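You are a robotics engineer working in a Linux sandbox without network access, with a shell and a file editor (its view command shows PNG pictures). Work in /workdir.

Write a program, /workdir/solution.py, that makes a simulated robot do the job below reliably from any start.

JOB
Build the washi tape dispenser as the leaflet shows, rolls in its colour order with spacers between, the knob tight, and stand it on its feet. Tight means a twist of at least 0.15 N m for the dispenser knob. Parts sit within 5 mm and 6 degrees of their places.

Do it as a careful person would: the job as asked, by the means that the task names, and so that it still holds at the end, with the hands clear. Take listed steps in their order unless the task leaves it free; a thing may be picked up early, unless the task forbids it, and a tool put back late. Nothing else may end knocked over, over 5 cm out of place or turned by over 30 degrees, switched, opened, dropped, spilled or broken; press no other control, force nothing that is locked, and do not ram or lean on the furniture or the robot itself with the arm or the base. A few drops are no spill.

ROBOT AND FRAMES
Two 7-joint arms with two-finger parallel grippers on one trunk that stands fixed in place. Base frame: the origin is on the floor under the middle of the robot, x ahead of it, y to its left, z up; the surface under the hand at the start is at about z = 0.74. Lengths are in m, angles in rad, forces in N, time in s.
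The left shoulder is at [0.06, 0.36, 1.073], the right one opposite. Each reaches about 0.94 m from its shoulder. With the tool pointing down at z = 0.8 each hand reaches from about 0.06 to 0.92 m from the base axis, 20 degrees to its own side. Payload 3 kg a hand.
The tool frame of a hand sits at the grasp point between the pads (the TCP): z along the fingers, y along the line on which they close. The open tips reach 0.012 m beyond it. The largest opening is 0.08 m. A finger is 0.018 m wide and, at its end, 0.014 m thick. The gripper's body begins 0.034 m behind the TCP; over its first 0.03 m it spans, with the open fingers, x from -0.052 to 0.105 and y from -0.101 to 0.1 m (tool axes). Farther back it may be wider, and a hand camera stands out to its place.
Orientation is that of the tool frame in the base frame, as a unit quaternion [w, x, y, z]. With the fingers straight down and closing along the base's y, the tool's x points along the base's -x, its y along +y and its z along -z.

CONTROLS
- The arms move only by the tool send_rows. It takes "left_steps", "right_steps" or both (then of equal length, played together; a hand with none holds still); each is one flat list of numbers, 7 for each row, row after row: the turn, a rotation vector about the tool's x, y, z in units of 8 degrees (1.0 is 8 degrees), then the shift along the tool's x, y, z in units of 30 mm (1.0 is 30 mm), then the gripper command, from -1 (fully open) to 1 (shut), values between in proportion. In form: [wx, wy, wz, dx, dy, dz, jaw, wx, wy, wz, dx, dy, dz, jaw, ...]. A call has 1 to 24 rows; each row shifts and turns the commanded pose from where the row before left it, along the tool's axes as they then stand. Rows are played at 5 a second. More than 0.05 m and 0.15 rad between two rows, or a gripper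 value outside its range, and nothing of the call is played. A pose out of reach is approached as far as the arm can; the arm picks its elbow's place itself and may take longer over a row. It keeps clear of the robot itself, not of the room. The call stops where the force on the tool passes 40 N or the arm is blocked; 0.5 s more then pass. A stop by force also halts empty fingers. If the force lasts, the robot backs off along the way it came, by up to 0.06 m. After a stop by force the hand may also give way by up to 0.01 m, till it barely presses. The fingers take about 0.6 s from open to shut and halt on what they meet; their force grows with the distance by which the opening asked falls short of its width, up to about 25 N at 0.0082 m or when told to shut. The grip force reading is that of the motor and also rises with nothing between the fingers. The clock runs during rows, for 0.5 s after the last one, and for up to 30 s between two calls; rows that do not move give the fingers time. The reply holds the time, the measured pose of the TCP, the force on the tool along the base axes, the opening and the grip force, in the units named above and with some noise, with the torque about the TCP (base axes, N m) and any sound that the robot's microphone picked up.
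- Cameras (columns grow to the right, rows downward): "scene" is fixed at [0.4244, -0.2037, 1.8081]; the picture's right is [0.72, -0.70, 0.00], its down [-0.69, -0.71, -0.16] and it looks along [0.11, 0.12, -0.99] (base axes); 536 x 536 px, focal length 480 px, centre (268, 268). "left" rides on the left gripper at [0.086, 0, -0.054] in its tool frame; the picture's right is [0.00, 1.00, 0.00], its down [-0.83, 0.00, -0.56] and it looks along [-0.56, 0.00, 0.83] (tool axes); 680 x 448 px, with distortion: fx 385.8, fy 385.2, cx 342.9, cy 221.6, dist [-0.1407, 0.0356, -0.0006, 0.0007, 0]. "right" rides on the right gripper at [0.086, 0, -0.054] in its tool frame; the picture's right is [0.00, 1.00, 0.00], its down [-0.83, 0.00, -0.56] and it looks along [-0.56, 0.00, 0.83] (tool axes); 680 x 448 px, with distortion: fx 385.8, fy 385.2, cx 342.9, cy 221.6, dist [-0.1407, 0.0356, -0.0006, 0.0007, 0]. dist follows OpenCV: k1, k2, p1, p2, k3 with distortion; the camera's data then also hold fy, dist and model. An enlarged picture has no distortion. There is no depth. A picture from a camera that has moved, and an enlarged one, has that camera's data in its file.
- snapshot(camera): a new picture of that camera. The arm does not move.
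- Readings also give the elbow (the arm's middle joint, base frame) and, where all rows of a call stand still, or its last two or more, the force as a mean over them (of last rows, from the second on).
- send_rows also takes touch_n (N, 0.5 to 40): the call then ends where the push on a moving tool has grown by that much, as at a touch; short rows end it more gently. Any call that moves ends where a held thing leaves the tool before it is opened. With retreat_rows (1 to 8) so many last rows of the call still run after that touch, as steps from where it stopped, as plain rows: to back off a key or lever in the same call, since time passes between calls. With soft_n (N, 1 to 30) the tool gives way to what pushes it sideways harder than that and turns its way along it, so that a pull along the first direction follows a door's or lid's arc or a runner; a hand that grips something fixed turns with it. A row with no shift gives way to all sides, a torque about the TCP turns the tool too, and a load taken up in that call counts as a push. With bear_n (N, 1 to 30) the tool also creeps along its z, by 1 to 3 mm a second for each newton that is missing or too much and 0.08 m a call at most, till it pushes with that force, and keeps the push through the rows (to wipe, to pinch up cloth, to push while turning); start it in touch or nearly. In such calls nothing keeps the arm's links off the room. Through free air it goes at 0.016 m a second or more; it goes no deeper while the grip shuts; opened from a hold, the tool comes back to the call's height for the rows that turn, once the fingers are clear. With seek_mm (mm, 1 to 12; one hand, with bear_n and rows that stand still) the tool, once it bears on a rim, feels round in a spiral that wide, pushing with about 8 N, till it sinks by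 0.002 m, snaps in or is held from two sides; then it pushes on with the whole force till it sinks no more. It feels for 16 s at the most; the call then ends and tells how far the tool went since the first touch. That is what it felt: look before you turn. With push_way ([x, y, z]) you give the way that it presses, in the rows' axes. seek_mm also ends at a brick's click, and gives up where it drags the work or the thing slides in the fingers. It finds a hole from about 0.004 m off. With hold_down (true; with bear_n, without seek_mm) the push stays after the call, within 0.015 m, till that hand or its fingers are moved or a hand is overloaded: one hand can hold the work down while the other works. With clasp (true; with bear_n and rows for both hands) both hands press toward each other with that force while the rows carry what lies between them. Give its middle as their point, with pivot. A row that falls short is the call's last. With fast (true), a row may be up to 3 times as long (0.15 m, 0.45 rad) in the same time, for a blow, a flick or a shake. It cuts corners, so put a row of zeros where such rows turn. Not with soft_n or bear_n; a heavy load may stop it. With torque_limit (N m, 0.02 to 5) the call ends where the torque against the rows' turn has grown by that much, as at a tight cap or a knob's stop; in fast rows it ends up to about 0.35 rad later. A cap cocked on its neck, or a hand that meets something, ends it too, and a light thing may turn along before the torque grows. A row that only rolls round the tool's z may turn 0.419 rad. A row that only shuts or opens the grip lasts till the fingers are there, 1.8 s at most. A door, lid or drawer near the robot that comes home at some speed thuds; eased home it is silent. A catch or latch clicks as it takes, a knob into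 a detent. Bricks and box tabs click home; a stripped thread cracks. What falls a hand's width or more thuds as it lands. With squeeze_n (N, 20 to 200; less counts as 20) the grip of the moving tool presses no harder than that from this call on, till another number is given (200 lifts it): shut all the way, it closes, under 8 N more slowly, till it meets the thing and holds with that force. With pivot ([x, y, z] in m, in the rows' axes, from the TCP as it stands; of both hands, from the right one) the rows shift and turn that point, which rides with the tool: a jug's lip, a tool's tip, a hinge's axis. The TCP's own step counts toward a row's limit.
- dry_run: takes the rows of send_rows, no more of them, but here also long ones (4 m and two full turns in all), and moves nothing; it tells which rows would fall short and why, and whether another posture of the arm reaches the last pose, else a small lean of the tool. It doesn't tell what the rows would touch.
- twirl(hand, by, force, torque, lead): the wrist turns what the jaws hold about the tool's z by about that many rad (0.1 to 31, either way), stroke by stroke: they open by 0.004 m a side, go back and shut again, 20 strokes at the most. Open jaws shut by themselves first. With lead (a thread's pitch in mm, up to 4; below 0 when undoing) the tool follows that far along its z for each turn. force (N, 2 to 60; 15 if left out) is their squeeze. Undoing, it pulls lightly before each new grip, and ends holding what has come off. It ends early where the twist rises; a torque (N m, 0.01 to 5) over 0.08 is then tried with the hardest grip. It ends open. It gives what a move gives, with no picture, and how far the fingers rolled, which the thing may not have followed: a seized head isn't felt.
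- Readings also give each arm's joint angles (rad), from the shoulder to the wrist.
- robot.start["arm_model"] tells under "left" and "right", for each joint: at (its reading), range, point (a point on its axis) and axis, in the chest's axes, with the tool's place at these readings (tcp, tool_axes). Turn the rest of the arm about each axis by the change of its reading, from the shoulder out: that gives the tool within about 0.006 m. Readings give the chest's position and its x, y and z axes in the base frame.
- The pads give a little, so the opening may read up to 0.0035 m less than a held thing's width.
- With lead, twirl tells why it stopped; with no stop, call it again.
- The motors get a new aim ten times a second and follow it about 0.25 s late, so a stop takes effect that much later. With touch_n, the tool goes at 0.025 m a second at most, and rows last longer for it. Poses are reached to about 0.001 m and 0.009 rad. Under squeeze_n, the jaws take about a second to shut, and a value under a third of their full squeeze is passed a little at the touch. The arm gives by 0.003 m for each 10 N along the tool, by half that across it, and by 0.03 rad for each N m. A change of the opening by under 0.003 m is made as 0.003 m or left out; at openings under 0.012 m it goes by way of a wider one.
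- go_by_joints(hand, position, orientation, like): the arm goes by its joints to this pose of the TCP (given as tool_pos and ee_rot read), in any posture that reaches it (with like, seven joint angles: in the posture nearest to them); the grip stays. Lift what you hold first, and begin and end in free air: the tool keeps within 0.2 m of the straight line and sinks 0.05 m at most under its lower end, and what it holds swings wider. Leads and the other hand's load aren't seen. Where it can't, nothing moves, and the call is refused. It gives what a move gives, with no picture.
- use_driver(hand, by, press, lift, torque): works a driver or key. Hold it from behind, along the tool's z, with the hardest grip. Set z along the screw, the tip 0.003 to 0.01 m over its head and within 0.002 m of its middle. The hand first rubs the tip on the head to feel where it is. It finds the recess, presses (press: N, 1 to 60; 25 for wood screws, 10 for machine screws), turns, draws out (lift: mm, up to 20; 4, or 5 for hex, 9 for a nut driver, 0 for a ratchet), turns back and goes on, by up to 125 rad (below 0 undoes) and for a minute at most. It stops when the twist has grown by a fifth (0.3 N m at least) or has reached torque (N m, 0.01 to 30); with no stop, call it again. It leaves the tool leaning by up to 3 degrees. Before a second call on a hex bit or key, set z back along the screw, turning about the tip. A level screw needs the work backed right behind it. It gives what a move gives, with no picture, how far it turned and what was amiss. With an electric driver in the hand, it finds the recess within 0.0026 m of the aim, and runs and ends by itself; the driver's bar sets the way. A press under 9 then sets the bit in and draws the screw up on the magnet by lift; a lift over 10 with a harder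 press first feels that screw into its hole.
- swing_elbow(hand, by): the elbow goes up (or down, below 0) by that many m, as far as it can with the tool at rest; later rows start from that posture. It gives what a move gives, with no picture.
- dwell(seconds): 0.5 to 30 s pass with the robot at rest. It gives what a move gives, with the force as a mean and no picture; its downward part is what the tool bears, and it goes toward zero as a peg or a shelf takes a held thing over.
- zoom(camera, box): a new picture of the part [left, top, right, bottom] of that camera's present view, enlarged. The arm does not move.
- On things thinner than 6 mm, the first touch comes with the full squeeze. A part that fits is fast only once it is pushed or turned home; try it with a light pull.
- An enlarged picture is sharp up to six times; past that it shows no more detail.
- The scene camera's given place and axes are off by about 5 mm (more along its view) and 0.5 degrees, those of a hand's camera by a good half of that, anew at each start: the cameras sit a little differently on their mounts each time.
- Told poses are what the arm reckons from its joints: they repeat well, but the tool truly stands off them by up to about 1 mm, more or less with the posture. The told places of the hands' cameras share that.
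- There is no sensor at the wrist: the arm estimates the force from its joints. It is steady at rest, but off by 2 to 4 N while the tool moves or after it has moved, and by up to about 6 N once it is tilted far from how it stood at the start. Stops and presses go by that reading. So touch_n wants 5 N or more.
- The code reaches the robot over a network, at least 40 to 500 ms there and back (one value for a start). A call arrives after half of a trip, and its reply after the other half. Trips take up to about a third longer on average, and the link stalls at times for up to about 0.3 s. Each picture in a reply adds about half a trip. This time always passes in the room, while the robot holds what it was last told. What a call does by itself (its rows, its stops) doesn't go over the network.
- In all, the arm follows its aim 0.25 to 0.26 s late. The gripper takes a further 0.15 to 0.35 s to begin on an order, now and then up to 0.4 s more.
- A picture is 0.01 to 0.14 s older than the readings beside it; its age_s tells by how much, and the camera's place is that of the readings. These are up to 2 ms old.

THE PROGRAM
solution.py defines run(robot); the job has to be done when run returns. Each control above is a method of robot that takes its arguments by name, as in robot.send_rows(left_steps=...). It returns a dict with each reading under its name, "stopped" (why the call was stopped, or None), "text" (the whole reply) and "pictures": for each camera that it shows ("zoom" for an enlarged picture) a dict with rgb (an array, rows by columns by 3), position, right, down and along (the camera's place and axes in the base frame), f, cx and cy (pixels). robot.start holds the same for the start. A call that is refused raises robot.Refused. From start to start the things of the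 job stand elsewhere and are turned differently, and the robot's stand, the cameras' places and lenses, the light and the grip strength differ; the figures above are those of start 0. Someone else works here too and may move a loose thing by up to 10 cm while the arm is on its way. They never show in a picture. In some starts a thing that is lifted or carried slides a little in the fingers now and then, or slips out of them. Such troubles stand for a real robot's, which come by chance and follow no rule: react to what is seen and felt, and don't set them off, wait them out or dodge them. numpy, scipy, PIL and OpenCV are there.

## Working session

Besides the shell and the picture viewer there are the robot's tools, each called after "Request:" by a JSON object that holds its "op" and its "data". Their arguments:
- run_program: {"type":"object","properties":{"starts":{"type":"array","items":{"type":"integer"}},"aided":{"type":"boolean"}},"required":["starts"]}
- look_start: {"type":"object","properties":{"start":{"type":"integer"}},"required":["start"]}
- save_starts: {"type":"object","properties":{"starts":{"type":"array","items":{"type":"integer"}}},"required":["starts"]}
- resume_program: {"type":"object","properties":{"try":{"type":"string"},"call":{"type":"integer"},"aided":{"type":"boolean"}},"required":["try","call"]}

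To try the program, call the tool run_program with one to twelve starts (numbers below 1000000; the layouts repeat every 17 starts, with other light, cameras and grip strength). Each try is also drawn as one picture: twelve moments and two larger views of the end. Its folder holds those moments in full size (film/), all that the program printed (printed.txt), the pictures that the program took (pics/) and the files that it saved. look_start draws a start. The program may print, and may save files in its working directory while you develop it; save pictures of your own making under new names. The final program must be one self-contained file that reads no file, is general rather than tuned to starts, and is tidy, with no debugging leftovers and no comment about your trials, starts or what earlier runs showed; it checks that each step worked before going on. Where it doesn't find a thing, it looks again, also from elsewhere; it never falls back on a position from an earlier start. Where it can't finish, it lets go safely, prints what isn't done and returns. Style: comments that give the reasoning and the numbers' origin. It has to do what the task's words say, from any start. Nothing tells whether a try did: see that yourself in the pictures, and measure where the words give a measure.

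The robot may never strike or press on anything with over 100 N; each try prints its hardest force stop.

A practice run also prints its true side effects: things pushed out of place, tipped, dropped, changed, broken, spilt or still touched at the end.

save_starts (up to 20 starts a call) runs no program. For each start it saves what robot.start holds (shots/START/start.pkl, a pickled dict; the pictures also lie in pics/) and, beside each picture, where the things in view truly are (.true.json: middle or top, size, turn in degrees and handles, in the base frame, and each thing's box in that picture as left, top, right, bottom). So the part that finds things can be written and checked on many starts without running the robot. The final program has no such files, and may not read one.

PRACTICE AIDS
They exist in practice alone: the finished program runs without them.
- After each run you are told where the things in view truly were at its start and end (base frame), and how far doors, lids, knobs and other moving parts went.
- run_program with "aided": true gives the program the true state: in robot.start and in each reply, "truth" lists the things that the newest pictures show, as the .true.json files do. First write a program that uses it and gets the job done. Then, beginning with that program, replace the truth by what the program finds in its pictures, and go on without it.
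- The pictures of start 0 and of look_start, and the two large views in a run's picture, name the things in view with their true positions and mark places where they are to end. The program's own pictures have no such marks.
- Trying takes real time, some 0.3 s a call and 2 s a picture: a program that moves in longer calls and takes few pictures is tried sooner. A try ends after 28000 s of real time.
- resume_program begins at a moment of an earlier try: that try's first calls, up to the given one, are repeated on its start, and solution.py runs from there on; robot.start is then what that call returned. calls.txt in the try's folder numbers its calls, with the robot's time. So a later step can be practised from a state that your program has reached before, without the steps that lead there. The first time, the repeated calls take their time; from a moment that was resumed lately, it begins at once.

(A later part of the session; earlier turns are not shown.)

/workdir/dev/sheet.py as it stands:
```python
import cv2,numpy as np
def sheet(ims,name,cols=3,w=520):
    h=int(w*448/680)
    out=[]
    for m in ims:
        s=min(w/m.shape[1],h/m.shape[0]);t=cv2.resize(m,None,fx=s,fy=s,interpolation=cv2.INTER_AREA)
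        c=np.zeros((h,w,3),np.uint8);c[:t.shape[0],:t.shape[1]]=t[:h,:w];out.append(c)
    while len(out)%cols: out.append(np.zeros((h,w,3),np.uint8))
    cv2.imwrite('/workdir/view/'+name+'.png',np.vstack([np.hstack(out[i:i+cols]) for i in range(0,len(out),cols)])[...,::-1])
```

```bash
cd /workdir; sed -n 1,480p src/e_job.py
```

```text
# --------------------------------------------------------------------------------------- job

ATTEMPTS = 8  # at each step
KNOB_WIDTH = 30 * MM
SIDE_TOP = 125 * MM  # over the table, where the tightened knob rests


class Part:
    """A loose part. In mm: its seat in the axle's frame, its width between the pads, and how far
    the grasp point is held above the line on which the pads meet it."""

    def __init__(self, name, shape, seat, width, above, tray, perch):
        self.name, self.shape, self.seat = name, shape, frame(np.array(seat) * MM)
        self.width, self.above = width * MM, above * MM
        self.tray, self.perch = tray, perch  # whose tray it starts on, how high over the table
        self.pose = None  # where it was last seen lying
        self.lost_at = None  # where it was last missed, once it has left its perch
        self.misses = []  # tool poses at which the fingers did not get it

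    @property
    def is_ring(self):
        return self.shape not in (RAIL, SIDE, KNOB)

    @property
    def resting_shape(self):
        return RAIL_IN_BLOCK if self.shape is RAIL else self.shape

    @property
    def middle(self):
        return apply(self.pose, self.shape.middle)

    @property
    def leans(self):
        return 8 * DEG < tilt_of(self.pose) < 60 * DEG

    @property
    def lies(self):
        return tilt_of(self.pose) >= 60 * DEG

    @property
    def contact(self):
        """Its own point that comes between the pads. A standing rail is taken near its top."""
        return UP * 108 * MM if self.shape is RAIL and not self.lies else self.shape.middle

    def turn_over(self):
        """The rail's ends are alike, so either may count as its top."""
        self.pose = turned(self.pose, self.middle, self.pose[:3, 0] * np.pi)


def leaflet_steps():
    """The parts in the order in which they go on. The fingertips reach to 1.5 to 3 mm above a
    part's underside, and past that of the thin spacers, which lie on pedestals. The first roll is
    held 3 mm higher up, so that it can be brought farther down the axle."""
    parts = []
    for index, colour in enumerate(COLOUR_ORDER):
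        if index:
            parts.append(Part(f"spacer {index}", SPACER, (0, 0, 6 + 18 * index), 49.5, 5,
                              "right", PEDESTAL))
        parts.append(Part(f"{colour} roll", ROLLS[colour], (0, 0, 9 + 18 * index), 43.4,
                          7 if index else 10, "left", TRAY_FLOOR))
    return parts + [Part("rail", RAIL, (*RAIL_HOLE, 1), 13, 0, "left", 8 * MM),
                    Part("side", SIDE, (0, 0, 116), 56, 9, "right", PEDESTAL),
                    Part("knob", KNOB, (0, 0, 131), 30, 6, "left", TRAY_FLOOR)]


def box_distance(points, low, high):
    return np.linalg.norm(np.maximum(np.maximum(low - points, points - high), 0), axis=1).min()


def clearances(tool, gap, obstacles):
    """Least distances from the obstacle points to the open fingers and to the gripper's body."""
    points = apply(inverse(tool), obstacles) / MM
    points[:, 1] = abs(points[:, 1])
    half = gap / 2 / MM
    fingers = min(box_distance(points, [-11, half, -6], [11, half + 15, 12]),
                  box_distance(points, [-13, half, -34], [13, half + 35, -6]))
    palm = apply(tool, (lattice([78.5, 101, 0], 200) + [26.5, 0, -34]) * MM)
    body = box_distance(points, [-52, 0, -250], [105, 101, -34]) * MM
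    return fingers * MM, min(body, palm[:, 2].min() - TABLE - TRAY_FLOOR)


class Job:
    def __init__(self, robot):
        self.left, self.right = Arm(robot, "left"), Arm(robot, "right")
        self.arms = (self.left, self.right)
        self.parts, self.fitted = leaflet_steps(), []
        self.trays = {}  # pose of each arm's tray
        self.stands = []  # pedestals and the rail's block: tray, shape, pose on the tray
        self.site = (self.left.tool[:3, 3] + self.right.tool[:3, 3]) / 2  # where to build
        self.best_site = None  # the site as long as no part has fallen near it
        self.front = None  # how near to the robot the table surely comes
        self.axle = None  # the axle's pose as last seen
        self.tray_drawn = False
        self.todo = [("find the parts", self.survey),
                     ("set the axle between the trays", self.place_axle),
                     *((f"fit the {p.name}", functools.partial(self.fit, p)) for p in self.parts),
                     ("tighten the knob", self.tighten),
                     ("stand the dispenser on its feet", self.stand)]

    def build(self):
        attempts = 0
        while self.todo:
            name, step = self.todo[0]
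            try:
                step()
                self.todo, attempts = self.todo[1:], 0
            except Retry as trouble:
                attempts += 1
                if attempts == ATTEMPTS:
                    raise Failure(str(trouble)) from trouble
                print(f"Trying again to {name}: {trouble}.")
                self.withdraw()

    def withdraw(self):
        """Raises both hands. They keep a loose part, and let go of anything else."""
        for arm in self.arms:
            if arm.gap == 0 and arm.part is None:
                arm.open(arm.opening + 0.014)
            arm.rise()

    def finish(self):
        """Leaves both hands empty and well away from the work."""
        self.withdraw()
        for arm in self.arms:
            with contextlib.suppress(Retry):
                if arm.part is not None:
                    self.put_back(arm)
                self.park(arm)

    # Sharing the table between the arms

    def park(self, arm):
        """Raises the arm over the outer half of its tray, out of the other one's way."""
        if (arm.tool[1, 3] - self.site[1]) * arm.outward < 0.33 or arm.tool[2, 3] < CLEAR - 0.01:
            place = np.array([self.site[0] - 0.03, self.site[1] + 0.35 * arm.outward, CLEAR + 0.02])
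            arm.travel(arm.leaning(place, arm.azimuth(place)))

    def other(self, arm):
        return self.right if arm is self.left else self.left

    def use(self, arm):
        self.park(self.other(arm))
        return arm

    def arm_for(self, point):
        """The arm on whose side of the site a point lies, unless only the other reaches it."""
        return self.use(min(self.arms, key=lambda arm: 0.1 * (self.site - point)[1] * arm.outward
                            + max(span(point, arm.shoulder), 0.76)))

    # What lies where

    def ground(self, point):
        """Height of the table or the tray's floor under a point."""
        inside = any(abs(apply(inverse(tray), point)[:2]).max() < TRAY_HALF
                     for tray in self.trays.values())
        return TABLE + TRAY_FLOOR * inside

    def loose(self, but=None):
        return [part for part in self.parts
                if part is not but and part not in self.fitted and part.pose is not None]

    def things(self, but):
        """The shapes and poses of what stands on the table and the trays."""
        things = [(part.shape, part.pose) for part in self.loose(but)]
        things += [(shape, self.trays[tray] @ pose) for tray, shape, pose in self.stands]
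        if self.axle is not None:
            things += [(AXLE, self.axle)] + [(p.shape, self.axle @ p.seat) for p in self.fitted]
        return things

    def obstacles(self, but):
        things = self.things(but) + [(TRAY_RIM, tray) for tray in self.trays.values()]
        return np.vstack([apply(pose, shape.cloud) for shape, pose in things])

    def seated(self, but=None):
        """The solids of the fitted parts, in the axle's frame."""
        return [solid for part in self.fitted if part is not but
                for solid in shifted(part.shape.solids, part.seat[:3, 3])]

    def in_place(self, part):
        """The part's shape, as far as it shows among the others on the axle."""
        return part.shape.behind(shifted(AXLE.solids + self.seated(but=part), -part.seat[:3, 3]))

    def dispenser(self):
        """The axle's shape with what is on it. The spacers hardly show against the cloth."""
        if not self.fitted:
            return AXLE
        solids = AXLE.solids + self.seated()
        spacers = [solid for solid in solids if solid.colour == SPACER.colour]
        return Shape([solid for solid in solids if solid not in spacers], spacers)

    def survey(self):
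        """Calibrates each camera on the rings of its arm's tray, and notes what lies there."""
        middles = [self.find_rings(arm) for arm in self.arms]
        self.site, self.stands = np.mean(middles, axis=0), []
        for arm, middle in zip(self.arms, middles):
            self.calibrate(self.use(arm), middle)
            self.survey_tray(arm, middle)
        corners = lattice([TRAY_HALF, TRAY_HALF, 0], TRAY_HALF)
        self.front = np.mean([apply(tray, corners)[:, 0].min() for tray in self.trays.values()])
        self.site = self.best_site = self.choose_site()

    def own_parts(self, arm, rings_only=False):
        return [part for part in self.parts
                if part.tray == arm.side and (part.is_ring or not rings_only)]

    def spot_parts(self, view, parts, centre, radius):
        """Notes the poses of the parts that the view shows on their perches, and returns these."""
        for shape in dict.fromkeys(part.resting_shape for part in parts):
            alike = [part for part in parts if part.resting_shape is shape]
            guess = upright([centre[0], centre[1], TABLE + alike[0].perch])
            poses = [pose for pose, _ in find(view, shape, guess, radius, 3 + len(alike))]
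            # Of like parts the one nearest to the site is taken first.
            poses = sorted(poses[:len(alike)], key=lambda pose: span(pose[:3, 3], self.site))
            for part, pose in itertools.zip_longest(alike, poses):
                part.pose = pose
        return [part for part in parts if part.pose is not None]

    def find_rings(self, arm):
        """The middle of the rings on an arm's tray, from the start picture or from further ones."""
        def views():
            yield arm.first_view
            for x, y in ((0.68, 0.3), (0.55, 0.3), (0.8, 0.3), (0.68, 0.5), (0.68, 0.1)):
                self.use(arm).travel(arm.looking_at(np.array([x, y * arm.outward, TABLE]), 0.45, 0))
                yield arm.look()

        for view in views():
            centre = apply(view.camera, [0, 0, 0.4])
            rings = self.spot_parts(view, self.own_parts(arm, rings_only=True), centre, 0.4)
            if len(rings) >= 2:
                return np.mean([ring.pose[:3, 3] for ring in rings], axis=0)
        raise Failure(f"the {arm.side} tray was not found")

    def overviews(self, arm, middle):
        """Aimed beyond the middle of the rings, these views take in the tray's far row as well."""
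        for distance in (0.4, 0.46, 0.34):
            arm.travel(arm.looking_at(middle + [0.05, 0, 0], distance, 0))
            yield arm.look()

    def calibrate(self, arm, middle):
        """Turning the hand shows the camera's offset across the tool, rolling it the offset along
        the tool, and a near view tells its offset from its angle."""
        for view in self.overviews(arm, middle):
            rings = self.spot_parts(view, self.own_parts(arm, rings_only=True), middle, 0.2)
            if len(rings) >= 4:
                break
        else:
            raise Retry(f"too few rings show on the {arm.side} tray")
        middles = np.array([apply(ring.pose, ring.shape.middle) for ring in rings])
        centre = middles.mean(0)
        poses = [arm.looking_at(centre, 0.3, arm.azimuth(centre) + turn * DEG, roll * DEG)
                 for turn, roll in ((80, 0), (15, 22), (-15, -22), (-80, 0))]
        # The near view is taken over the nearest rings, well away from the upright rail.
        nearest = middles[middles[:, 0] < middles[:, 0].min() + 0.05].mean(0)
        poses.append(arm.looking_at(nearest + [0.025, 0, 0], 0.18, 0))
        views = [view]
        for pose in poses:
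            arm.travel(pose)
            views.append(arm.look())
        sightings = []
        for view, (index, ring) in itertools.product(views, enumerate(rings)):
            fit, quality = locate_resting(view, ring.shape, ring.pose, 14 * MM, rise=3 * MM)
            if quality > GOOD_FIT and view.outline(ring.shape, fit)[2] > 0.95:
                seen = apply(inverse(view.camera) @ fit, ring.shape.middle)
                sightings.append((index, view.tool, seen))
        if len(sightings) < 10 or arm.calibrate(sightings, middles) > 0.6 * MM:
            raise Retry(f"the {arm.side} camera could not be calibrated")

    def survey_tray(self, arm, middle):
        parts, tray = self.own_parts(arm), None
        for view in self.overviews(arm, middle):
            found = self.spot_parts(view, parts, middle, 0.2)
            if len(found) >= 3:
                tray = find_tray(view, np.mean([part.pose[:3, 3] for part in found], axis=0))
            if tray is not None and len(found) == len(parts):
                break
        if tray is None:
            raise Retry(f"the {arm.side} tray's rim does not show")
        self.trays[arm.side] = tray
        for part in found:
            if part.shape in STANDS:
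                place = inverse(tray) @ standing(part.pose)
                self.stands.append((arm.side, STANDS[part.shape], place))

    def tray_distance(self, points):
        return np.min([np.linalg.norm(np.maximum(abs(apply(inverse(tray), points)[..., :2])
                                                 - TRAY_HALF, 0), axis=-1)
                       for tray in self.trays.values()], axis=0)

    def choose_site(self, avoid=None):
        """A place between the trays that both hands reach upright, well back from the edge and,
        if a part is given, far enough from that to let a hand down beside the axle."""
        middle = np.mean([tray[:3, 3] for tray in self.trays.values()], axis=0)
        places = middle + lattice([0.1, 0.06, 0], 5 * MM)
        reach = np.max([np.linalg.norm((places - arm.shoulder)[:, :2], axis=1)
                        for arm in self.arms], axis=0)
        depth = places[:, 0] - self.front
        # The base plate reaches 65 mm from the axle.
        cost = (np.maximum(reach, 0.72) + 0.2 * abs(depth - 0.14)
                + 0.2 * abs(places[:, 1] - middle[1]) + 5 * np.maximum(0.075 - depth, 0)
                + 5 * np.maximum(0.085 - self.tray_distance(places), 0))
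        if avoid is not None:
            room = 0.135 if avoid.shape in (RAIL, SIDE) else 0.1  # these leave no choice of heading
            apart, shift = (np.linalg.norm((places - point)[:, :2], axis=1)
                            for point in (avoid.middle, self.axle[:3, 3]))
            cost += 3 * np.maximum(room - apart, 0) + 0.4 * shift + 5 * np.maximum(reach - 0.77, 0)
        return places[cost.argmin()]

    # Looking again

    def lookouts(self, around):
        """Yields views from above: of a place, of its surroundings, then of the whole table."""
        near = around + np.array([(0, 0, 0), (-0.12, 0, 0), (0.12, 0, 0), (0, 0.2, 0), (0, -0.2, 0)])
        wide = self.site + [0.03, 0, 0] + lattice([0.15, 0.5, 0], 0.25)
        for spot in [*near, *sorted(wide, key=lambda spot: span(spot, around))]:
            spot = np.array([spot[0], spot[1], TABLE])
            arm = self.arm_for(spot)
            pose = arm.looking_at(spot, 0.34, arm.azimuth(spot))
            if arm.can_take(pose):
                arm.travel(pose)
                yield arm.look(), spot

    def spot(self, view, part, centre, radius):
        """The pose of a part that has been moved or has fallen, or None. It may lie on the
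        ground, lean on something or have caught on top of the axle."""
        shape, top = part.shape, self.axle[:3, 3] + UP * 0.105
        # Propped on a 12 mm rim or on another part, a ring leans by up to 30 deg; it hangs on the
        # axle's neck at 40 deg. The rail lies or leans in its block. The fit takes up 15 deg more.
        tilts = (0, 13, 26) if part.is_ring else (0, 7, 14, 21, 90) if shape is RAIL else (0,)
        guesses = fallen_poses(view, shape, np.r_[centre[:2], TABLE + 2 * MM], radius, tilts)
        if span(top, centre) < radius and shape is not RAIL:
            guesses += fallen_poses(view, shape, top, 0.04, (0, 20, 40) if part.is_ring else (0,))[:2]
        view.blockers += [(other.solids, pose) for other, pose in self.things(but=part)]
        taken = [other.pose[:3, 3] for other in self.loose(but=part) if other.shape is shape]
        best, best_quality = None, GOOD_FIT + 0.1  # with so much freedom, wrong fits do better too
        for guess in guesses:
            if best_quality < 0.92 and view.outline(shape, guess)[2] > 0.5:
                pose, quality = self.fit_fallen(view, shape, guess)
                if quality > best_quality and all(span(pose[:3, 3], t) > 12 * MM for t in taken):
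                    best, best_quality = pose, quality
        return best

    def fit_fallen(self, view, shape, guess):
        """Takes the part to lie flat if that fits nearly as well as leaning does."""
        def lowered(pose, height):  # along the line of sight, which keeps its place in the picture
            sight = apply(pose, shape.middle) - view.eye
            return frame(-height * sight / sight[2]) @ pose

        pose, _ = locate_tilted(view, shape, guess)
        middle, axis = apply(pose, shape.middle), pose[:3, 2]
        judge, flat_axis, flat_height = view.quality, UP, shape.middle[2]
        if shape is RAIL:  # its ends are too small for their edges to tell a wrong fit
            judge, flat_axis, flat_height = view.colour_fit, level(bearing(axis)), 6.5 * MM
        gap = min(point[2] - self.ground(point) for point in apply(pose, shape.cloud))
        if gap < 0.03 and axis @ flat_axis > 0.7:
            flat = turned(pose, middle, turn_onto(axis, flat_axis))
            flat = lowered(flat, middle[2] - self.ground(middle) - flat_height)
            flat, _ = locate_resting(view, shape, flat, 3 * MM, rise=0)
            if judge(shape, flat) > judge(shape, pose) - 0.05:
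                return flat, judge(shape, flat)
        return lowered(pose, gap if gap < 4 * MM else 0), judge(shape, pose)

    def hunt(self, part):
        around = self.trays[part.tray][:3, 3] if part.lost_at is None else part.lost_at
        for view, spot in self.lookouts(around):
            part.pose = self.spot(view, part, spot, 0.22)
            if part.pose is not None:
                return
        raise Failure(f"the {part.name} was not found")

    def lose(self, part, place, why):
        part.pose, part.lost_at = None, place.copy()
        raise Retry(why)

    def see_axle(self, view, reach=8 * MM):
        """Measures the axle in a view, also if it has been moved. Returns whether it was seen."""
        shape = self.dispenser()
        pose, quality = locate_resting(view, shape, self.axle, reach, 25 * DEG)
        if quality < GOOD_FIT:
            return False
        self.axle = standing(pose)
        return True

    def hunt_axle(self):
        shape = self.dispenser()
        for view, spot in self.lookouts(self.site if self.axle is None else self.axle[:3, 3]):
            fits = find(view, shape, upright(spot), 0.2)
            if fits:
                self.axle = standing(fits[0][0])
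                return
        raise Failure("the axle was not found standing")

    def inspect_axle(self, arm, heading):
        """Measures the axle from close above; if it is not there, finds it and starts over."""
        over = self.axle[:3, 3] + UP * 0.2 + 0.01 * level(heading)
        arm.travel(arm.leaning(over, heading))
        if not self.see_axle(arm.look(), 14 * MM):
            self.hunt_axle()
            raise Retry("the axle has moved")

    # Picking up and putting down

    def grasp_pose(self, arm, part, turn, lift, back, share):
        """The tool pose for a turn against the part's own direction, an extra height, a shift
        toward the camera, and the share of the part's tilt that the hand follows."""
        contact = apply(part.pose, part.contact)
        way = arm.azimuth(contact)
        if part.shape is SIDE or part.leans or part.lies:
            way = bearing(part.pose[:3, 0 if part.shape is SIDE else 2])
        contact -= back * part.pose[:3, 2] * np.sign(np.cos(turn))
        tool = arm.leaning(contact + UP * (part.above + lift), way + turn)
        tool = turned(tool, contact, share * turn_onto(UP, part.pose[:3, 2]))
        # The fingertips stay 1 mm clear of the ground, but need all there is of a thin spacer.
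        floor = self.ground(tool[:3, 3]) + MM * (part.shape is not SPACER)
        corners = apply(tool, lattice([9 * MM, part.width / 2 + 0.02, 0], 1) + UP * FINGERTIP)
        return raised(tool, max(0, floor - corners[:, 2].min()))

    def plan_grasp(self, arm, part):
        """The opening and the choices for grasp_pose that leave the hand most room.
        Costs are lengths (m) of room that they are worth."""
        turns = [(turn, abs(turn) * MM) for turn in np.arange(-110, 111, 10) * DEG]
        if part.shape is SIDE:  # only its foot and the edge opposite are parallel
            turns = [(0, 0), (np.pi, 4 * MM)]
        elif part.leans or part.lies:  # the pads close along the line about which it has tipped
            turns = [(turn * DEG, 0) for turn in (-20, 0, 20, 160, 180, 200)]
        lifts = (0, 4 * MM) if part.leans or part.shape not in (SPACER, SIDE) else (0,)
        backs = (0, 0.02, 0.04) if part.lies else (0,)
        shares = (1, 0.5, 0) if part.leans else (0,)
        obstacles, options = self.obstacles(but=part), []
        for (turn, cost), lift, back, share in itertools.product(turns, lifts, backs, shares):
            tool = self.grasp_pose(arm, part, turn, lift, back, share)
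            swing, sideways, _ = part.pose[:3, 2] @ tool[:3, :3]
            cost += 0.5 * lift + 0.03 * back + 0.05 * abs(sideways)
            cost += 8 * MM * sum(discrepancy(tool, other) < 0.03 for other in part.misses)
            if part.leans:
                # What is left of the tilt, the hand has to make up for at the axle. It is worse
                # where it turns a ring's face from the camera, or the palm onto the axle's stud.
                cost += 0.04 * abs(swing) + 0.02 * swing * (1 if part.shape is RAIL else -1)
            for gap in part.width + np.array([16, 8]) * MM if arm.can_take(tool) else ():
                fingers, body = clearances(tool, gap, obstacles)
                room = 2 * min(fingers, 3 * MM) + 0.7 * min(body, 15 * MM) + 0.2 * gap
                room -= 0.03 * (fingers == 0) + 0.06 * (body < 2 * MM)
                options.append((room - cost, gap, turn, lift, back, share))
        if not options:
            raise Failure(f"the {part.name} is out of reach")
        return max(options)[1:]

    def fetch(self, part):
        """Picks the part up and returns the arm that holds it."""
        for _ in range(6):
            if part.pose is None:
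                self.hunt(part)
            self.make_room(part)
            arm = self.arm_for(part.middle)
            if part.shape is SIDE:
                self.draw_tray(arm, part)
            arm.gap, *plan = self.plan_grasp(arm, part)
            expected = self.grasp_pose(arm, part, *plan)
            arm.travel(raised(expected, 0.06))
            if self.look_again(arm.look(), part):
                grasp = self.grasp_pose(arm, part, *plan)
                shift, turn = np.linalg.norm(offset(expected, grasp).reshape(2, 3), axis=1)
                if shift < 12 * MM and turn < 15 * DEG:
                    self.take(arm, part, grasp)
                    return arm
        raise Retry("the part does not stay where it is seen")

    def make_room(self, part):
        """Has the axle stand ready for a part, and moves it away from one that has fallen."""
        turn = np.pi if part.shape is KNOB else 25 * DEG
        if part.lost_at is None:
            self.place_axle(turn)
        elif part.middle[2] < TABLE + 0.06:  # a higher one may hang on the axle
            self.place_axle(turn, avoid=part)

    def look_again(self, view, part):
        """Measures a part from close above. Returns whether it is still there or near by."""
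        middle, axis = part.middle, part.pose[:3, 2]
        if part.lost_at is None:
            part.pose, quality = locate_resting(view, part.resting_shape, part.pose, 12 * MM,
                                                rise=MM)
```

```bash
cd /workdir; sed -n 481,920p src/e_job.py
```

```text
            if quality > GOOD_FIT:
                return True
        part.pose, part.lost_at = self.spot(view, part, middle, 0.12), middle
        if part.pose is not None and part.lies and part.pose[:3, 2] @ axis < 0:
            part.turn_over()
        return part.pose is not None

    def take(self, arm, part, grasp):
        """Brings the open fingers down over the part and shuts them."""
        top = apply(part.pose, part.shape.cloud)[:, 2].max()
        arm.move(raised(grasp, top + FINGERTIP + 6 * MM - grasp[2, 3]))
        if not arm.feel(grasp, 5 * MM) or not arm.close(part.width):
            part.misses.append(grasp)
            raise Retry("the fingers did not get hold of the part")
        arm.part, arm.held, arm.rest = part, inverse(arm.tool) @ part.pose, part.pose
        arm.held[1, 3] -= apply(arm.held, part.contact)[1]  # the fingers have centred it
        if part.shape is RAIL:
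            axis = arm.held[:3, 2]  # they have also turned it parallel to the pads
            arm.held = turned(arm.held, np.zeros(3), turn_onto(axis, axis * [1, 0, 1]))
            if part.leans:  # it has to leave its block lengthwise
                arm.move(frame(0.025 * part.pose[:3, 2]) @ arm.aim, step=0.01)

    def hand_over(self, giver):
        """Turns a rail upright that was picked up lying, and returns the other arm, which takes
        it by the top. The giver's camera hangs 0.11 m under its fingers and has to clear the axle.
        """
        part, taker = giver.part, self.other(self.use(giver))
        place = self.site + UP * (AXLE_HEIGHT + 0.13)
        heading = giver.azimuth(place) - 75 * DEG * giver.outward
        giver.travel(frame(place, pointing_down(heading)))
        giver.move(frame(place, pointing_down(heading, 90 * DEG)))
        self.check_held(giver)
        part.pose = giver.tool @ giver.held
        if part.pose[2, 2] < 0:
            part.turn_over()
        taker.gap = part.width + 0.02
        taker.travel(taker.leaning(apply(part.pose, part.contact) + UP * 0.06, heading + np.pi))
        part.pose, quality = self.fit_fallen(taker.look(), RAIL, part.pose)
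        if quality < GOOD_FIT:
            raise Retry("the rail cannot be made out in the other hand")
        self.take(taker, part, taker.leaning(apply(part.pose, part.contact), heading + np.pi))
        giver.open(part.width + 0.02)
        giver.move(giver.aim @ frame([0, 0, -0.08]))
        taker.rest = frame([0, 0.075 * taker.outward, 0]) @ standing(part.pose)  # beside the axle
        return self.use(taker)

    def draw_tray(self, arm, part):
        """Draws the side's tray nearer by an empty pedestal if the hand could only reach the side
        leaning, with one pad above its edge. By 36 mm at most: the tray may not end 50 mm off."""
        spare = arm.spare_reach(frame(part.middle + UP * part.above, pointing_down(0)))
        tray, azimuth = self.trays[part.tray], arm.azimuth(part.pose[:3, 3])
        pedestals = [(tray @ pose)[:3, 3] for side, _, pose in self.stands if side == part.tray]
        if spare > 4 * MM or self.tray_drawn or self.ground(part.pose[:3, 3]) == TABLE:
            return
        pedestal = min(pedestals, key=lambda place: span(place, arm.shoulder))
        # Closing along the tray's diagonal, the fingers pass between the neighbouring pedestals.
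        heading = bearing(tray[:3, 0]) + 45 * DEG
        grasp = frame(pedestal + UP * (TRAY_FLOOR + 2 * MM + FINGERTIP), pointing_down(heading))
        arm.gap = 0.056
        arm.travel(raised(grasp, 0.025))
        if not arm.feel(grasp, 5 * MM) or not arm.close(0.04):
            raise Retry("the fingers missed the tray's pedestal")
        shift = frame(-level(azimuth) * min(14 * MM - spare, 36 * MM))
        self.tray_drawn = True
        arm.feel(shift @ grasp)
        arm.open(0.056)
        shift = frame((arm.tool - grasp)[:3, 3] * [1, 1, 0])
        self.trays[part.tray], part.pose = shift @ tray, shift @ part.pose

    def put_back(self, arm):
        """Returns the held part to where it was taken from."""
        arm.part.pose, back = arm.rest, arm.rest @ inverse(arm.held)
        arm.travel(raised(back, 0.035))
        arm.correct(raised(back, 0.035), back[:3, 3], 0.5 * MM)
        arm.feel(back)
        arm.open(arm.opening + 0.012)
        arm.rise()

    def check_held(self, arm):
        if not arm.grips(arm.part.width):
            part, arm.part = arm.part, None
            self.lose(part, arm.tool[:3, 3], "the part has slipped out of the fingers")

    def measure_held(self, arm, view=None):
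        """Finds the part in the fingers. It can slide along the pads and swing between them."""
        self.check_held(arm)
        part = arm.part
        view = view or arm.look(apply(arm.tool @ arm.held, part.shape.cloud))
        spin = 0 if part.shape.round else 1.5 * DEG
        spread = [2 * MM, 0.5 * MM, 1.5 * MM, 1.5 * DEG, 4 * DEG, spin]
        reaches = [[4 * MM, 0, 4 * MM, 0, 5 * DEG, 0], [15 * MM, 0, 15 * MM, 0, 35 * DEG, 0]]
        pose, quality = locate(view, part.shape, view.tool @ arm.held, reaches, spread, view.tool)
        if quality < GOOD_FIT:
            self.put_back(arm)
            raise Retry("the part cannot be made out in the fingers")
        arm.held = inverse(view.tool) @ pose
        return view

    # Setting the axle between the trays

    def site_yaw(self):
        """Rail toward the robot: both hands can then look along the plate, and the left one can
        tip the dispenser sideways, where its wrist has most room."""
        return self.left.azimuth(self.site) + 25 * DEG

    def well_placed(self, turn=25 * DEG):
        return (span(self.axle[:3, 3], self.site) < 0.02
                and abs(wrap(bearing(self.axle[:3, 0]) - self.site_yaw())) < turn)

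    def place_axle(self, tolerance=25 * DEG, avoid=None):
        if self.axle is None:
            self.hunt_axle()
        self.site = self.best_site if avoid is None else self.choose_site(avoid)
        if self.well_placed(tolerance):
            return
        place = self.axle[:3, 3]
        arm = min(self.arms, key=lambda arm: span(place, arm.shoulder))
        arm = self.use(self.left if self.fitted and span(place, self.left.shoulder) < 0.78 else arm)
        turn = wrap(self.site_yaw() - bearing(self.axle[:3, 0]))
        # A leaning hand keeps its camera behind it; an upright one shares the turn out evenly.
        heading = arm.azimuth(place) - 0.5 * turn
        self.inspect_axle(arm, heading)
        place, turn = self.axle[:3, 3], wrap(self.site_yaw() - bearing(self.axle[:3, 0]))
        height, width = self.axle_grip()
        grasp = arm.leaning(place + UP * height, heading)
        arm.gap = width + 0.02
        arm.move(raised(grasp, AXLE_HEIGHT + 0.03 - height))
        if not arm.feel(grasp, 5 * MM) or not arm.close(width):
            raise Retry("the fingers missed the axle")
        # Carried just clear of the cloth and the trays' rims, it stays upright should it slip.
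        way = np.linspace(place, self.site, 8)
        lift = 16 * MM if self.tray_distance(way).min() < 0.068 else 3 * MM
        poses = [frame((self.site - place) * share) @ turned(grasp, place, UP * turn * share)
                 for share in np.linspace(0, 1, 2 + int(abs(turn) / (100 * DEG)))]
        carried = arm.move(*(raised(pose, lift) for pose in poses), step=0.015)
        if carried:
            arm.feel(poses[-1])
        self.axle = standing(arm.tool @ inverse(grasp) @ self.axle)
        arm.open(width + 0.02)
        self.inspect_axle(arm, arm.azimuth(self.axle[:3, 3]))
        if not self.well_placed(tolerance):
            raise Retry("the axle is not yet in its place")

    def axle_grip(self):
        """Height and width of the best hold on the axle as far as it is built."""
        shapes = [part.shape for part in self.fitted]
        if KNOB in shapes:
            return 142.5 * MM, KNOB_WIDTH
        if SIDE in shapes:
            return 139 * MM, 6 * MM  # the stud
        if len(shapes) > 8:
            return 129.5 * MM, 12 * MM  # the neck
        return 109 * MM, 28.6 * MM  # the column, with the stud 7 mm short of the palm

    # Fitting a part

    def fit(self, part):
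        arm = next((arm for arm in self.arms if arm.part is part), None)
        if arm is None:
            # A part lost over the axle may have fallen into place.
            if part.pose is None and part.lost_at is not None:
                over_axle = span(part.lost_at, self.axle[:3, 3]) < 0.08
                if over_axle and self.is_seated(self.arm_for(self.axle[:3, 3]), part):
                    return
            arm = self.fetch(part)
        self.check_held(arm)
        if abs(arm.held[2, 2]) < 0.5:
            arm = self.hand_over(arm)
        if part.is_ring:
            self.thread(arm)
        else:
            {RAIL: self.insert_rail, SIDE: self.lay_side, KNOB: self.start_knob}[part.shape](arm)
        arm.open(part.width + 0.014)
        if not self.is_seated(arm, part):
            self.lose(part, self.axle[:3, 3], "the part is not in its seat")

    def is_seated(self, arm, part):
        """Looks whether the part sits in its place, and if so counts it as fitted."""
        shape = self.in_place(part)
        tilt, turn = 2 * DEG * (part.shape is RAIL), 2 * DEG * (part.shape is SIDE)
        facing = arm.azimuth(self.axle[:3, 3]) if part.is_ring else bearing(self.axle[:3, 0])
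        self.fitted.append(part)
        for heading in (facing, facing - 50 * DEG, facing + 50 * DEG):
            arm.travel(arm.leaning(self.axle[:3, 3] + UP * 0.195 - 0.02 * level(heading), heading))
            view = arm.look(apply(self.axle, AXLE.cloud))
            if heading != facing:  # perhaps the part is on, but the axle has been nudged
                self.see_axle(view)
            seat = self.axle @ part.seat
            pose, quality = locate(view, shape, seat, [[2 * MM, 2 * MM, 4 * MM, tilt, tilt, turn]],
                                   [MM, MM, 2 * MM, DEG, DEG, turn / 2])
            error = apply(pose, shape.middle) - apply(seat, shape.middle)
            # Seen from above, a height is much less certain than a place.
            if quality > GOOD_FIT and np.linalg.norm(error / [3, 3, 6]) < MM:
                return True
        self.fitted.pop()
        return False

    def tool_for(self, arm, seat, heading):
        """The tool pose that holds the part at this pose; round parts may be turned any way."""
        if arm.part.shape.round:
            axes = pointing_down(heading)
            axis = axes @ arm.held[:3, 2]
            axes = rotation_by(turn_onto(axis * np.sign(axis[2]), UP)) @ axes
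            middle = arm.part.shape.middle
            return frame(apply(seat, middle) - axes @ apply(arm.held, middle), axes)
        return seat @ inverse(arm.held)

    def present(self, arm, heading, height, advance=0.0):
        """Carries the part to a height over its seat and a little beyond it, so that the camera
        sees past it, and measures the axle from there. Returns the view."""
        for _ in range(3):
            over = frame(UP * height + advance * level(heading)) @ self.axle @ arm.part.seat
            goal = self.tool_for(arm, over, heading)
            if not arm.can_take(goal):
                break
            arm.travel(goal)
            before = self.axle
            view = self.measure_held(arm, arm.look())
            view.blockers.append((arm.part.shape.solids, view.tool @ arm.held))
            if self.see_axle(view):
                return view
            fits = find(view, self.dispenser(), before, 0.12)
            if not fits:
                break
            self.axle = standing(fits[0][0])
        self.put_back(arm)
        self.hunt_axle()
        raise Retry("the axle has moved")

    def close_up(self, arm, shape, pose, points=None):
        """A finer measure of a seat, from an enlarged picture of it or of these points of it."""
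        view = arm.look(apply(pose, shape.cloud if points is None else points), 8 * MM)
        view.blockers.append((arm.part.shape.solids, view.tool @ arm.held))
        turn, tilt = DEG * (not shape.round), 0.3 * DEG * (shape is RAIL)
        pose, quality = locate(view, shape, pose, [[2 * MM, 2 * MM, 0, 0, 0, 2 * turn]],
                               [MM, MM, 0.3 * MM, tilt, tilt, turn])
        if quality < GOOD_FIT:
            raise Retry("the seat cannot be made out")
        return pose

    def line_up(self, arm, seat, heading, height):
        """Holds the part at a height straight over the seat, as measured in the fingers there."""
        over = raised(seat, height)
        for _ in range(3):
            goal = self.tool_for(arm, over, heading)
            arm.move(goal, step=0.02)
            self.measure_held(arm)
            needed = self.tool_for(arm, over, heading)
            if np.linalg.norm(apply(needed @ inverse(goal), over[:3, 3]) - over[:3, 3]) < 3 * MM:
                break
        arm.move(needed)
        arm.correct(needed, over[:3, 3], 0.35 * MM)

    def lower(self, arm, depth, step=2 * MM):
        """Lowers the part until it touches. Returns how much of the depth is left."""
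        bottom = arm.tool[2, 3] - depth
        arm.feel(raised(arm.aim, -depth), step)
        self.check_held(arm)
        return arm.tool[2, 3] - bottom

    def thread(self, arm):
        """Passes a ring over the axle as far as the palm allows; it slides the rest of the way."""
        part, heading = arm.part, arm.azimuth(self.axle[:3, 3])
        # A spacer, white like the cloth, only shows against a tray. A hand that has to lean with
        # its camera up does not reach as far, unless it faces across the table too.
        if part.shape is SPACER or arm.held[0, 2] > 0.1:
            heading = bearing(self.trays[self.other(arm).side][:3, 3] - self.axle[:3, 3])
        top = AXLE_HEIGHT - part.seat[2, 3]
        self.present(arm, heading, top + 0.035, 0.01)
        seat = self.axle @ part.seat
        # The stud may come within 3 mm of the palm, which begins 34 mm behind the grasp point.
        stud_depth = (arm.held[2, 3] + 31 * MM) / abs(arm.held[2, 2])
        above_shoulder, release = 119 * MM - part.seat[2, 3], max(top - stud_depth, MM)
        goal = self.tool_for(arm, raised(seat, above_shoulder), heading)
        arm.move(raised(goal, 0.025), goal, step=0.02)
        arm.correct(goal, goal[:3, 3], 0.8 * MM)
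        if self.lower(arm, above_shoulder - release, 4 * MM) > 3 * MM:
            raise Retry("the ring caught on the axle's shoulder")

    def insert_rail(self, arm):
        part = arm.part
        heading = bearing(-self.axle[:3, :3] @ part.seat[:3, 3])  # rolls behind, not in the way
        self.present(arm, heading, AXLE_HEIGHT + 0.02)
        if not arm.feel(self.tool_for(arm, raised(self.axle @ part.seat, 0.03), heading), 5 * MM):
            raise Retry("the rail met something on the way down")
        self.measure_held(arm)
        self.axle = self.close_up(arm, Shape([BASE], self.seated() + [COLUMN]), self.axle)
        self.line_up(arm, self.axle @ part.seat, heading, 11 * MM)
        if self.lower(arm, 11 * MM) > 3 * MM:
            raise Retry("the rail missed its hole")

    def lay_side(self, arm):
        part, rail = arm.part, self.fitted[-1]
        heading = heading_of(self.axle @ part.seat @ inverse(arm.held))
        self.present(arm, heading, 0.135, 0.008)  # the plate hides all that is nearer
        neck = self.close_up(arm, Shape(AXLE_TOP, self.seated()), self.axle)
        pose = self.close_up(arm, self.in_place(rail), self.axle @ rail.seat,
                             RAIL.cloud[RAIL.cloud[:, 2] > 0.07])
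        # Both holes share what the rail's top and the neck are off their nominal distance.
        ends = np.array([neck[:3, 3], apply(pose, [0, 0, 0.119])])
        yaw = bearing(ends[1] - ends[0]) - bearing(rail.seat[:3, 3])
        seat = upright([*ends.mean(0)[:2], TABLE], yaw) @ frame(-rail.seat[:3, 3] * [0.5, 0.5, 0])
        self.line_up(arm, seat @ part.seat, heading, 22 * MM)
        if self.lower(arm, 22 * MM) > 3 * MM:
            raise Retry("the side caught on the neck or the rail")

    def start_knob(self, arm):
        """Sets the knob on the stud, where its thread takes hold 4.5 mm down."""
        part, heading = arm.part, arm.azimuth(self.axle[:3, 3])
        self.present(arm, heading, 0.04, 0.03)
        stud = self.close_up(arm, Shape(AXLE_TOP[3:], self.seated()), self.axle)
        self.line_up(arm, stud @ part.seat, heading, 7 * MM)
        if self.lower(arm, 8 * MM, 1.5 * MM) > 4 * MM:
            raise Retry("the knob missed the stud")

    # Tightening

    def tighten(self):
        """Screws the knob down in strokes, pressing so that the cloth holds the dispenser still.

        The cloth holds about 0.014 N m for each newton, and then lets the dispenser turn along.
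        Under a light press that tells that the knob is home. When it happens under 14 to 20 N,
        the knob has taken 0.2 to 0.3 N m, and as it can never take much more, the thread is safe.
        The arm's own torque reading is too noisy for this.
        """
        self.place_axle(np.pi)
        arm = self.use(self.left)
        self.inspect_axle(arm, bearing(self.axle[:3, 0]))
        arm.gap = KNOB_WIDTH + 0.012
        grasp = self.turning_grasp(arm, heading_of(arm.aim))
        arm.move(raised(grasp, 0.025))
        if not arm.feel(grasp, 5 * MM):
            raise Retry("the fingers met something on the way down")
        home = False
        for _ in range(14):  # the thread takes six turns, which are eight strokes
            along, press = self.stroke(arm, *((20, 30 * DEG) if home else (11, 280 * DEG)))
            if home and along > 6 * DEG and press >= 14:
                self.fitted[-1].seat = frame(UP * SIDE_TOP)
                return
            # In a long stroke the dispenser creeps by up to 15 deg while the knob still runs.
            home = along > (6 if home else 30) * DEG
        raise Retry("the knob does not come tight")

    def turning_grasp(self, arm, heading):
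        """The fingertips stay 8 mm over the side, as they may slide down the knob when pressing."""
        return arm.leaning(self.axle[:3, 3] + UP * (SIDE_TOP + 8 * MM + FINGERTIP), heading)

    def stroke(self, arm, press, angle):
        """Grips the knob, presses (N) and turns it. Returns how far the dispenser turned along,
        and how hard the hand still pressed on the knob at the end."""
        def clear_of_side():  # fingertips on the side would drive that instead of the knob
            return arm.tool[2, 3] - FINGERTIP > TABLE + SIDE_TOP + 2 * MM

        # The stroke lies in the middle of the wrist's range.
        grasp = self.turning_grasp(arm, arm.azimuth(self.axle[:3, 3]) + angle / 2 - 40 * DEG)
        arm.play(arm.rows(arm.aim, grasp, 0.02, arm.spin_to(grasp)))
        if not arm.close(KNOB_WIDTH, 200):
            raise Retry("the fingers missed the knob")
        idle = arm.push
        for _ in range(3):
            missing = press - (arm.push - idle)
            if missing > 2 and clear_of_side():  # arm and pads together give by 0.6 mm for 1 N
                arm.move(raised(arm.aim, -missing * 0.6 * MM), step=3 * MM)
        done = clear_of_side() and arm.play([np.r_[0, 0, 0, 0, 0, angle / 12]] * 12)
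        press = arm.push - idle if done and clear_of_side() else 0
        arm.move(raised(arm.aim, grasp[2, 3] - arm.aim[2, 3]))
        arm.open(KNOB_WIDTH + 0.012)
        seat = self.fitted[-2].seat
        knob = shifted(KNOB.solids, self.fitted[-1].seat[:3, 3] - seat[:3, 3])
        side, quality = locate_resting(arm.look(), Shape(SIDE.solids, knob), self.axle @ seat,
                                       8 * MM, np.pi)
        if quality < GOOD_FIT:
            raise Retry("the side cannot be made out")
        before, self.axle = self.axle, standing(side)
        return abs(wrap(bearing(self.axle[:3, 0]) - bearing(before[:3, 0]))), press

    # Standing it up

    def stand(self):
        """Tips the dispenser over its base plate's foot edge, holding it by the knob.

        The hand leans by 52 deg at first and by 38 deg the other way at the end, which keeps
        the palm off the table. Swivelling by 55 deg on the way keeps both ends within reach.
        """
        self.place_axle(12 * DEG)
        arm = self.use(self.left)
        self.inspect_axle(arm, bearing(self.axle[:3, 0]))
        heading = bearing(-self.axle[:3, 1])
        grasp = frame(self.axle[:3, 3] + UP * 143.5 * MM, pointing_down(heading, 52 * DEG))
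        arm.gap = 0.05
        arm.travel(grasp @ frame([0, 0, -0.04]))
        if not arm.feel(grasp, 5 * MM) or not arm.close(KNOB_WIDTH, 200):
            raise Retry("the fingers missed the knob")
        held = inverse(grasp) @ self.axle
        end = np.array([max(self.site[0], self.front + 0.09), self.middle_of_gap(), TABLE])
        swivel = wrap(arm.azimuth(end) - 120 * DEG - heading)
        poses = [self.tipped(share, swivel, end) for share in np.linspace(0, 1, 25)]
        rows = [row for start, goal in zip(poses, poses[1:])
                for row in arm.rows(start @ inverse(held), goal @ inverse(held), 0.02)]
        arm.play(rows)
        arm.open(0.05)
        arm.move(arm.aim @ frame([0, 0, -0.05]))
        arm.rise()
        if not self.is_standing(poses[-1]):
            self.hunt_axle()
            raise Retry("the dispenser has dropped back on its base plate")

    def middle_of_gap(self):
        places = self.site + lattice([0, 0.06, 0], 5 * MM)
        return places[self.tray_distance(places).argmax(), 1]

    def tipped(self, share, swivel, end):
        """The axle's pose part of the way over. The foot edge stays on the table and glides back
        once the weight has passed over it, so that the dispenser ends centred on the end point."""
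        foot = apply(self.axle, [0, -FOOT, 0])
        pose = turned(self.axle, foot, self.axle[:3, 0] * share * np.pi / 2)
        pose = turned(pose, foot, UP * swivel * share)
        last_foot = end - 0.065 * level(bearing(-self.axle[:3, 1]) + swivel)
        return frame((last_foot - foot) * share ** 2) @ pose

    def is_standing(self, pose):
        shape = self.dispenser()
        for view, _ in itertools.islice(self.lookouts(apply(pose, UP * 0.07)), 3):
            _, quality = locate_resting(view, Shape(shape.solids, shape.covers, (0, 0, 70)), pose,
                                        0.03, 20 * DEG)
            if quality > GOOD_FIT:
                return True
        return False


def run(robot):
    job = Job(robot)
    try:
        job.build()
    except (Failure, robot.Refused) as trouble:
        print(f"Stopped: {trouble}. Not done: {'; '.join(name for name, _ in job.todo)}.")
    job.finish()
```

```bash
cd /workdir; cp -r src keep/src_021; cat dev/spot_test.py; cat dev/inject.py; cat dev/spot_dbg.py; nproc; free -g; ls runs | tail -20; ls runs/021*/spots.pkl
```

```text
"""dev: spot_test.py RUNGLOB FILTER [v] : the current spot on the recorded cases"""
import sys,glob,pickle,time,types
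src=''.join(open(f).read() for f in sorted(glob.glob('/workdir/src/[a-y]_*.py')))
exec(compile(src,'/tmp/cur.py','exec'))
np.set_printoptions(precision=1,suppress=True,linewidth=200); cv2.setNumThreads(1)
sys.path.insert(0,'/workdir/dev')
from sheet import sheet
lib=open('/workdir/dev/lib.py').read(); exec(lib[lib.index('def overlay'):lib.index('from pics')])
D=[dict(c,run=f.split('/')[-2]) for f in sorted(glob.glob(f'/workdir/runs/{sys.argv[1]}/spots.pkl')) for c in pickle.load(open(f,'rb'))]
def dec(p): return dict(p,rgb=cv2.imdecode(p['rgb'],1))
def one(i):
    d=D[i]
    job=Job(types.SimpleNamespace(start=dict(d['start'],pictures={k:dec(p) for k,p in d['start']['pictures'].items()})))
    job.trays,job.axle,job.site=d['trays'],d['axle'],d['site']
    job.stands=[(s,STANDS[RAIL if k=='rail' else SPACER],q) for s,k,q in d['stands']]
    by={p.name:p for p in job.parts}; part=by[d['name']]
    for k,v in d['poses'].items(): by[k].pose=v
    job.fitted=[by[k] for k in d['fitted']]
    arm=getattr(job,d['side']); arm.mount,arm.opening,arm.tool=d['mount'],d['opening'],d['tool']
    view=arm.view(dec(list(d['reply']['pictures'].values())[0]))
    key={'spacer':'disc','rail':'rail','side':'side','knob':'knob'}.get(d['name'].split()[0],d['name'].split()[0])
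    known=[apply(p.pose,p.shape.middle) for p in job.loose(part) if p.shape is part.shape]+[apply(job.axle@p.seat,p.shape.middle) for p in job.fitted]
    T=[t for t in d['reply'].get('truth',[]) if key in t['name'] and not(key=='disc' and any(np.linalg.norm(t['centre']-k)<.006 for k in known))]
    def mid(pose): return apply(pose,[-.0125,-.002,.0045] if part.shape is SIDE else part.shape.middle)
    notes=[]; ff=job.fit_fallen
    def f(view,shape,g):
        pose,q=ff(view,shape,g); notes.append((round(q,2),int(min([np.linalg.norm(mid(pose)-t['centre']) for t in T],default=.999)*1e3),pose)); return pose,q
    job.fit_fallen=f
    t=time.process_time(); pose=job.spot(view,part,d['centre'],d['radius']); t=time.process_time()-t
    tag=f"{d['run'][1:3]}{d['run'][9:]:>3} {d['n']} {d['name']} r{d['radius']} {t:.0f}s "; extra=' '+str([n[:2] for n in notes if n[0]>.55]) if 'v' in sys.argv[3:] else ''
    if pose is None: return tag+f"NONE (true {[np.round(np.array(t['centre'])*1e3) for t in T]})"+extra,bool(T),view.picture['rgb'].copy()
    if not T: return tag+"FALSE"+extra,True,crop(view,part.shape,pose)
    tr=min(T,key=lambda t:np.linalg.norm(mid(pose)-t['centre'])); e=(mid(pose)-tr['centre'])*1e3
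    tl,tt=np.degrees(tilt_of(pose)),tr['tilt']
    if part.shape not in(KNOB,SIDE): tl,tt=min(tl,180-tl),min(tt,180-tt)
    return tag+f"err {e} tilt {tl:.0f}/{tt}"+extra,np.linalg.norm(e)>(5 if d['radius']<.15 else 20) or abs(tl-tt)>(8 if d['radius']<.15 else 20),crop(view,part.shape,pose)
if __name__=='__main__':
    from multiprocessing import Pool
    idx=[i for i,d in enumerate(D) if eval(sys.argv[2],dict(n=d['n'],name=d['name'],run=d['run'],far=d['radius']>.15))]
    ims=[]; good=0
    with Pool(2) as P:
        for line,bad,im in P.imap(one,idx):
            good+=not bad
            if bad or 'v' in sys.argv[3:]: print(line,'  <<<<<' if bad else '',flush=True)
            if bad: cv2.putText(im,line[:20],(5,45),0,.7,(0,0,255),2); ims.append(im)
    print(good,'good of',len(idx))
    if ims: sheet(ims[:12],'rep',3 if len(ims)>4 else 2,500)


# ---- dev: lets parts drop on the way, to practise the recovery
ATTEMPTS = 8
DROPS = {}
_dropped = {}; _rng = [None]
_present = Job.present
def _drop(job, arm, heading, height, advance=0.0):
    part = arm.part
    if _rng[0] is None: _rng[0] = np.random.default_rng(int(abs(job.site[0]) * 1e7 + job.left.gains[0] * 1e6) % 100000)
    rng = _rng[0]; chance = DROPS.get(part.name, DROPS.get(part.name.split()[0], DROPS.get(part.name.split()[-1], 0)))
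    k = _dropped[part.name] = _dropped.get(part.name, 0) + 1
    if rng.random() >= chance - (k - 1): return _present(job, arm, heading, height, advance)
    goal = job.tool_for(arm, raised(job.axle @ part.seat, height), heading)
    goal = frame(np.r_[rng.normal(size=2) * 0.008, 0]) @ goal
    start = raised(arm.aim, max(0, arm.clear_height() - arm.aim[2, 3]))
    rows = arm.rows(arm.aim, start, STRIDE) + [PAUSE] + arm.rows(start, raised(goal, max(0, arm.clear_height() - goal[2, 3])), STRIDE, arm.spin_to(goal)) + [PAUSE] * 4
    k = int(rng.integers(int(LATE * len(rows)) + 2, len(rows) - 1))
    if part.shape is RAIL and _dropped[part.name] == 1 and EARLY_RAIL:
        arm.move(frame([*rng.normal(size=2) * 0.002, 0.03]) @ arm.aim); rows, k = [PAUSE] * 5, 2
    rows = rows[:k + 3]
    if len(rows) > 24: arm.play(rows[:len(rows) - 24]); k -= len(rows) - 24; rows = rows[-24:]
    steps = [float(v) for i, row in enumerate(rows) for v in (*row[3:] / ROW_TURN, *row[:3] / ROW_SHIFT, 1 if i < k - 2 else -1)]
    r = _R[0].send_rows(**{arm.side + "_steps": steps}); arm.note(r); arm.aim = arm.tool.copy(); arm.play([PAUSE] * 4)
    raise Retry(f"DROPPED at {arm.tool[:3, 3]}")
Job.present = _drop
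EARLY_RAIL = False
LATE = 0
"""dev: spot_dbg.py RUN CALL[,CALL] : replays a run with its own program and runs the CURRENT spot at these calls"""
import sys,glob,io,contextlib,types,pickle,os
run_name=sys.argv[1]
out=f'/workdir/runs/{run_name}/spots.pkl'
if not os.path.exists(out):
    src=open(f'/workdir/runs/{run_name}/solution.py').read()
    exec(compile(src,'/tmp/rep.py','exec'))
    log=_load(f'/workdir/runs/{run_name}/rec.pkl'); _R[0]=_Recorder(None,log,10**6)
    cases=[]; _spot=Job.spot
    def rec(s,view,part,centre,radius):
        arm=min(s.arms,key=lambda a:np.linalg.norm(a.tool[:3,3]-view.tool[:3,3]))
        cases.append(dict(n=_R[0].n,name=part.name,centre=centre,radius=radius,side=arm.side,mount=arm.mount,reply=log[_R[0].n][2],start=log[0][2],
            trays=dict(s.trays),axle=s.axle,site=s.site,stands=[(a,'rail' if b is STANDS[RAIL] else 'spacer',c) for a,b,c in s.stands],
            poses={p.name:p.pose for p in s.parts},fitted=[p.name for p in s.fitted],opening=arm.opening,tool=arm.tool))
        return _spot(s,view,part,centre,radius)
    Job.spot=rec
    try:
        with contextlib.redirect_stdout(io.StringIO()): _run(_R[0])
    except SystemExit as e: print(e)
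    pickle.dump(cases,open(out,'wb')); print(len(cases),'cases')
2
               total        used        free      shared  buff/cache   available
Mem:               3           0           3           0           0           3
Swap:              0           0           0
016_start9
017_start0
017_start1
017_start10
017_start2
017_start3
017_start4
017_start6
017_start7
017_start8
017_start9
018_start100
019_start0
019_start7
020_start0
020_start2
021_start1
021_start3
021_start4
021_start8
runs/021_start1/spots.pkl
runs/021_start4/spots.pkl
runs/021_start8/spots.pkl
```

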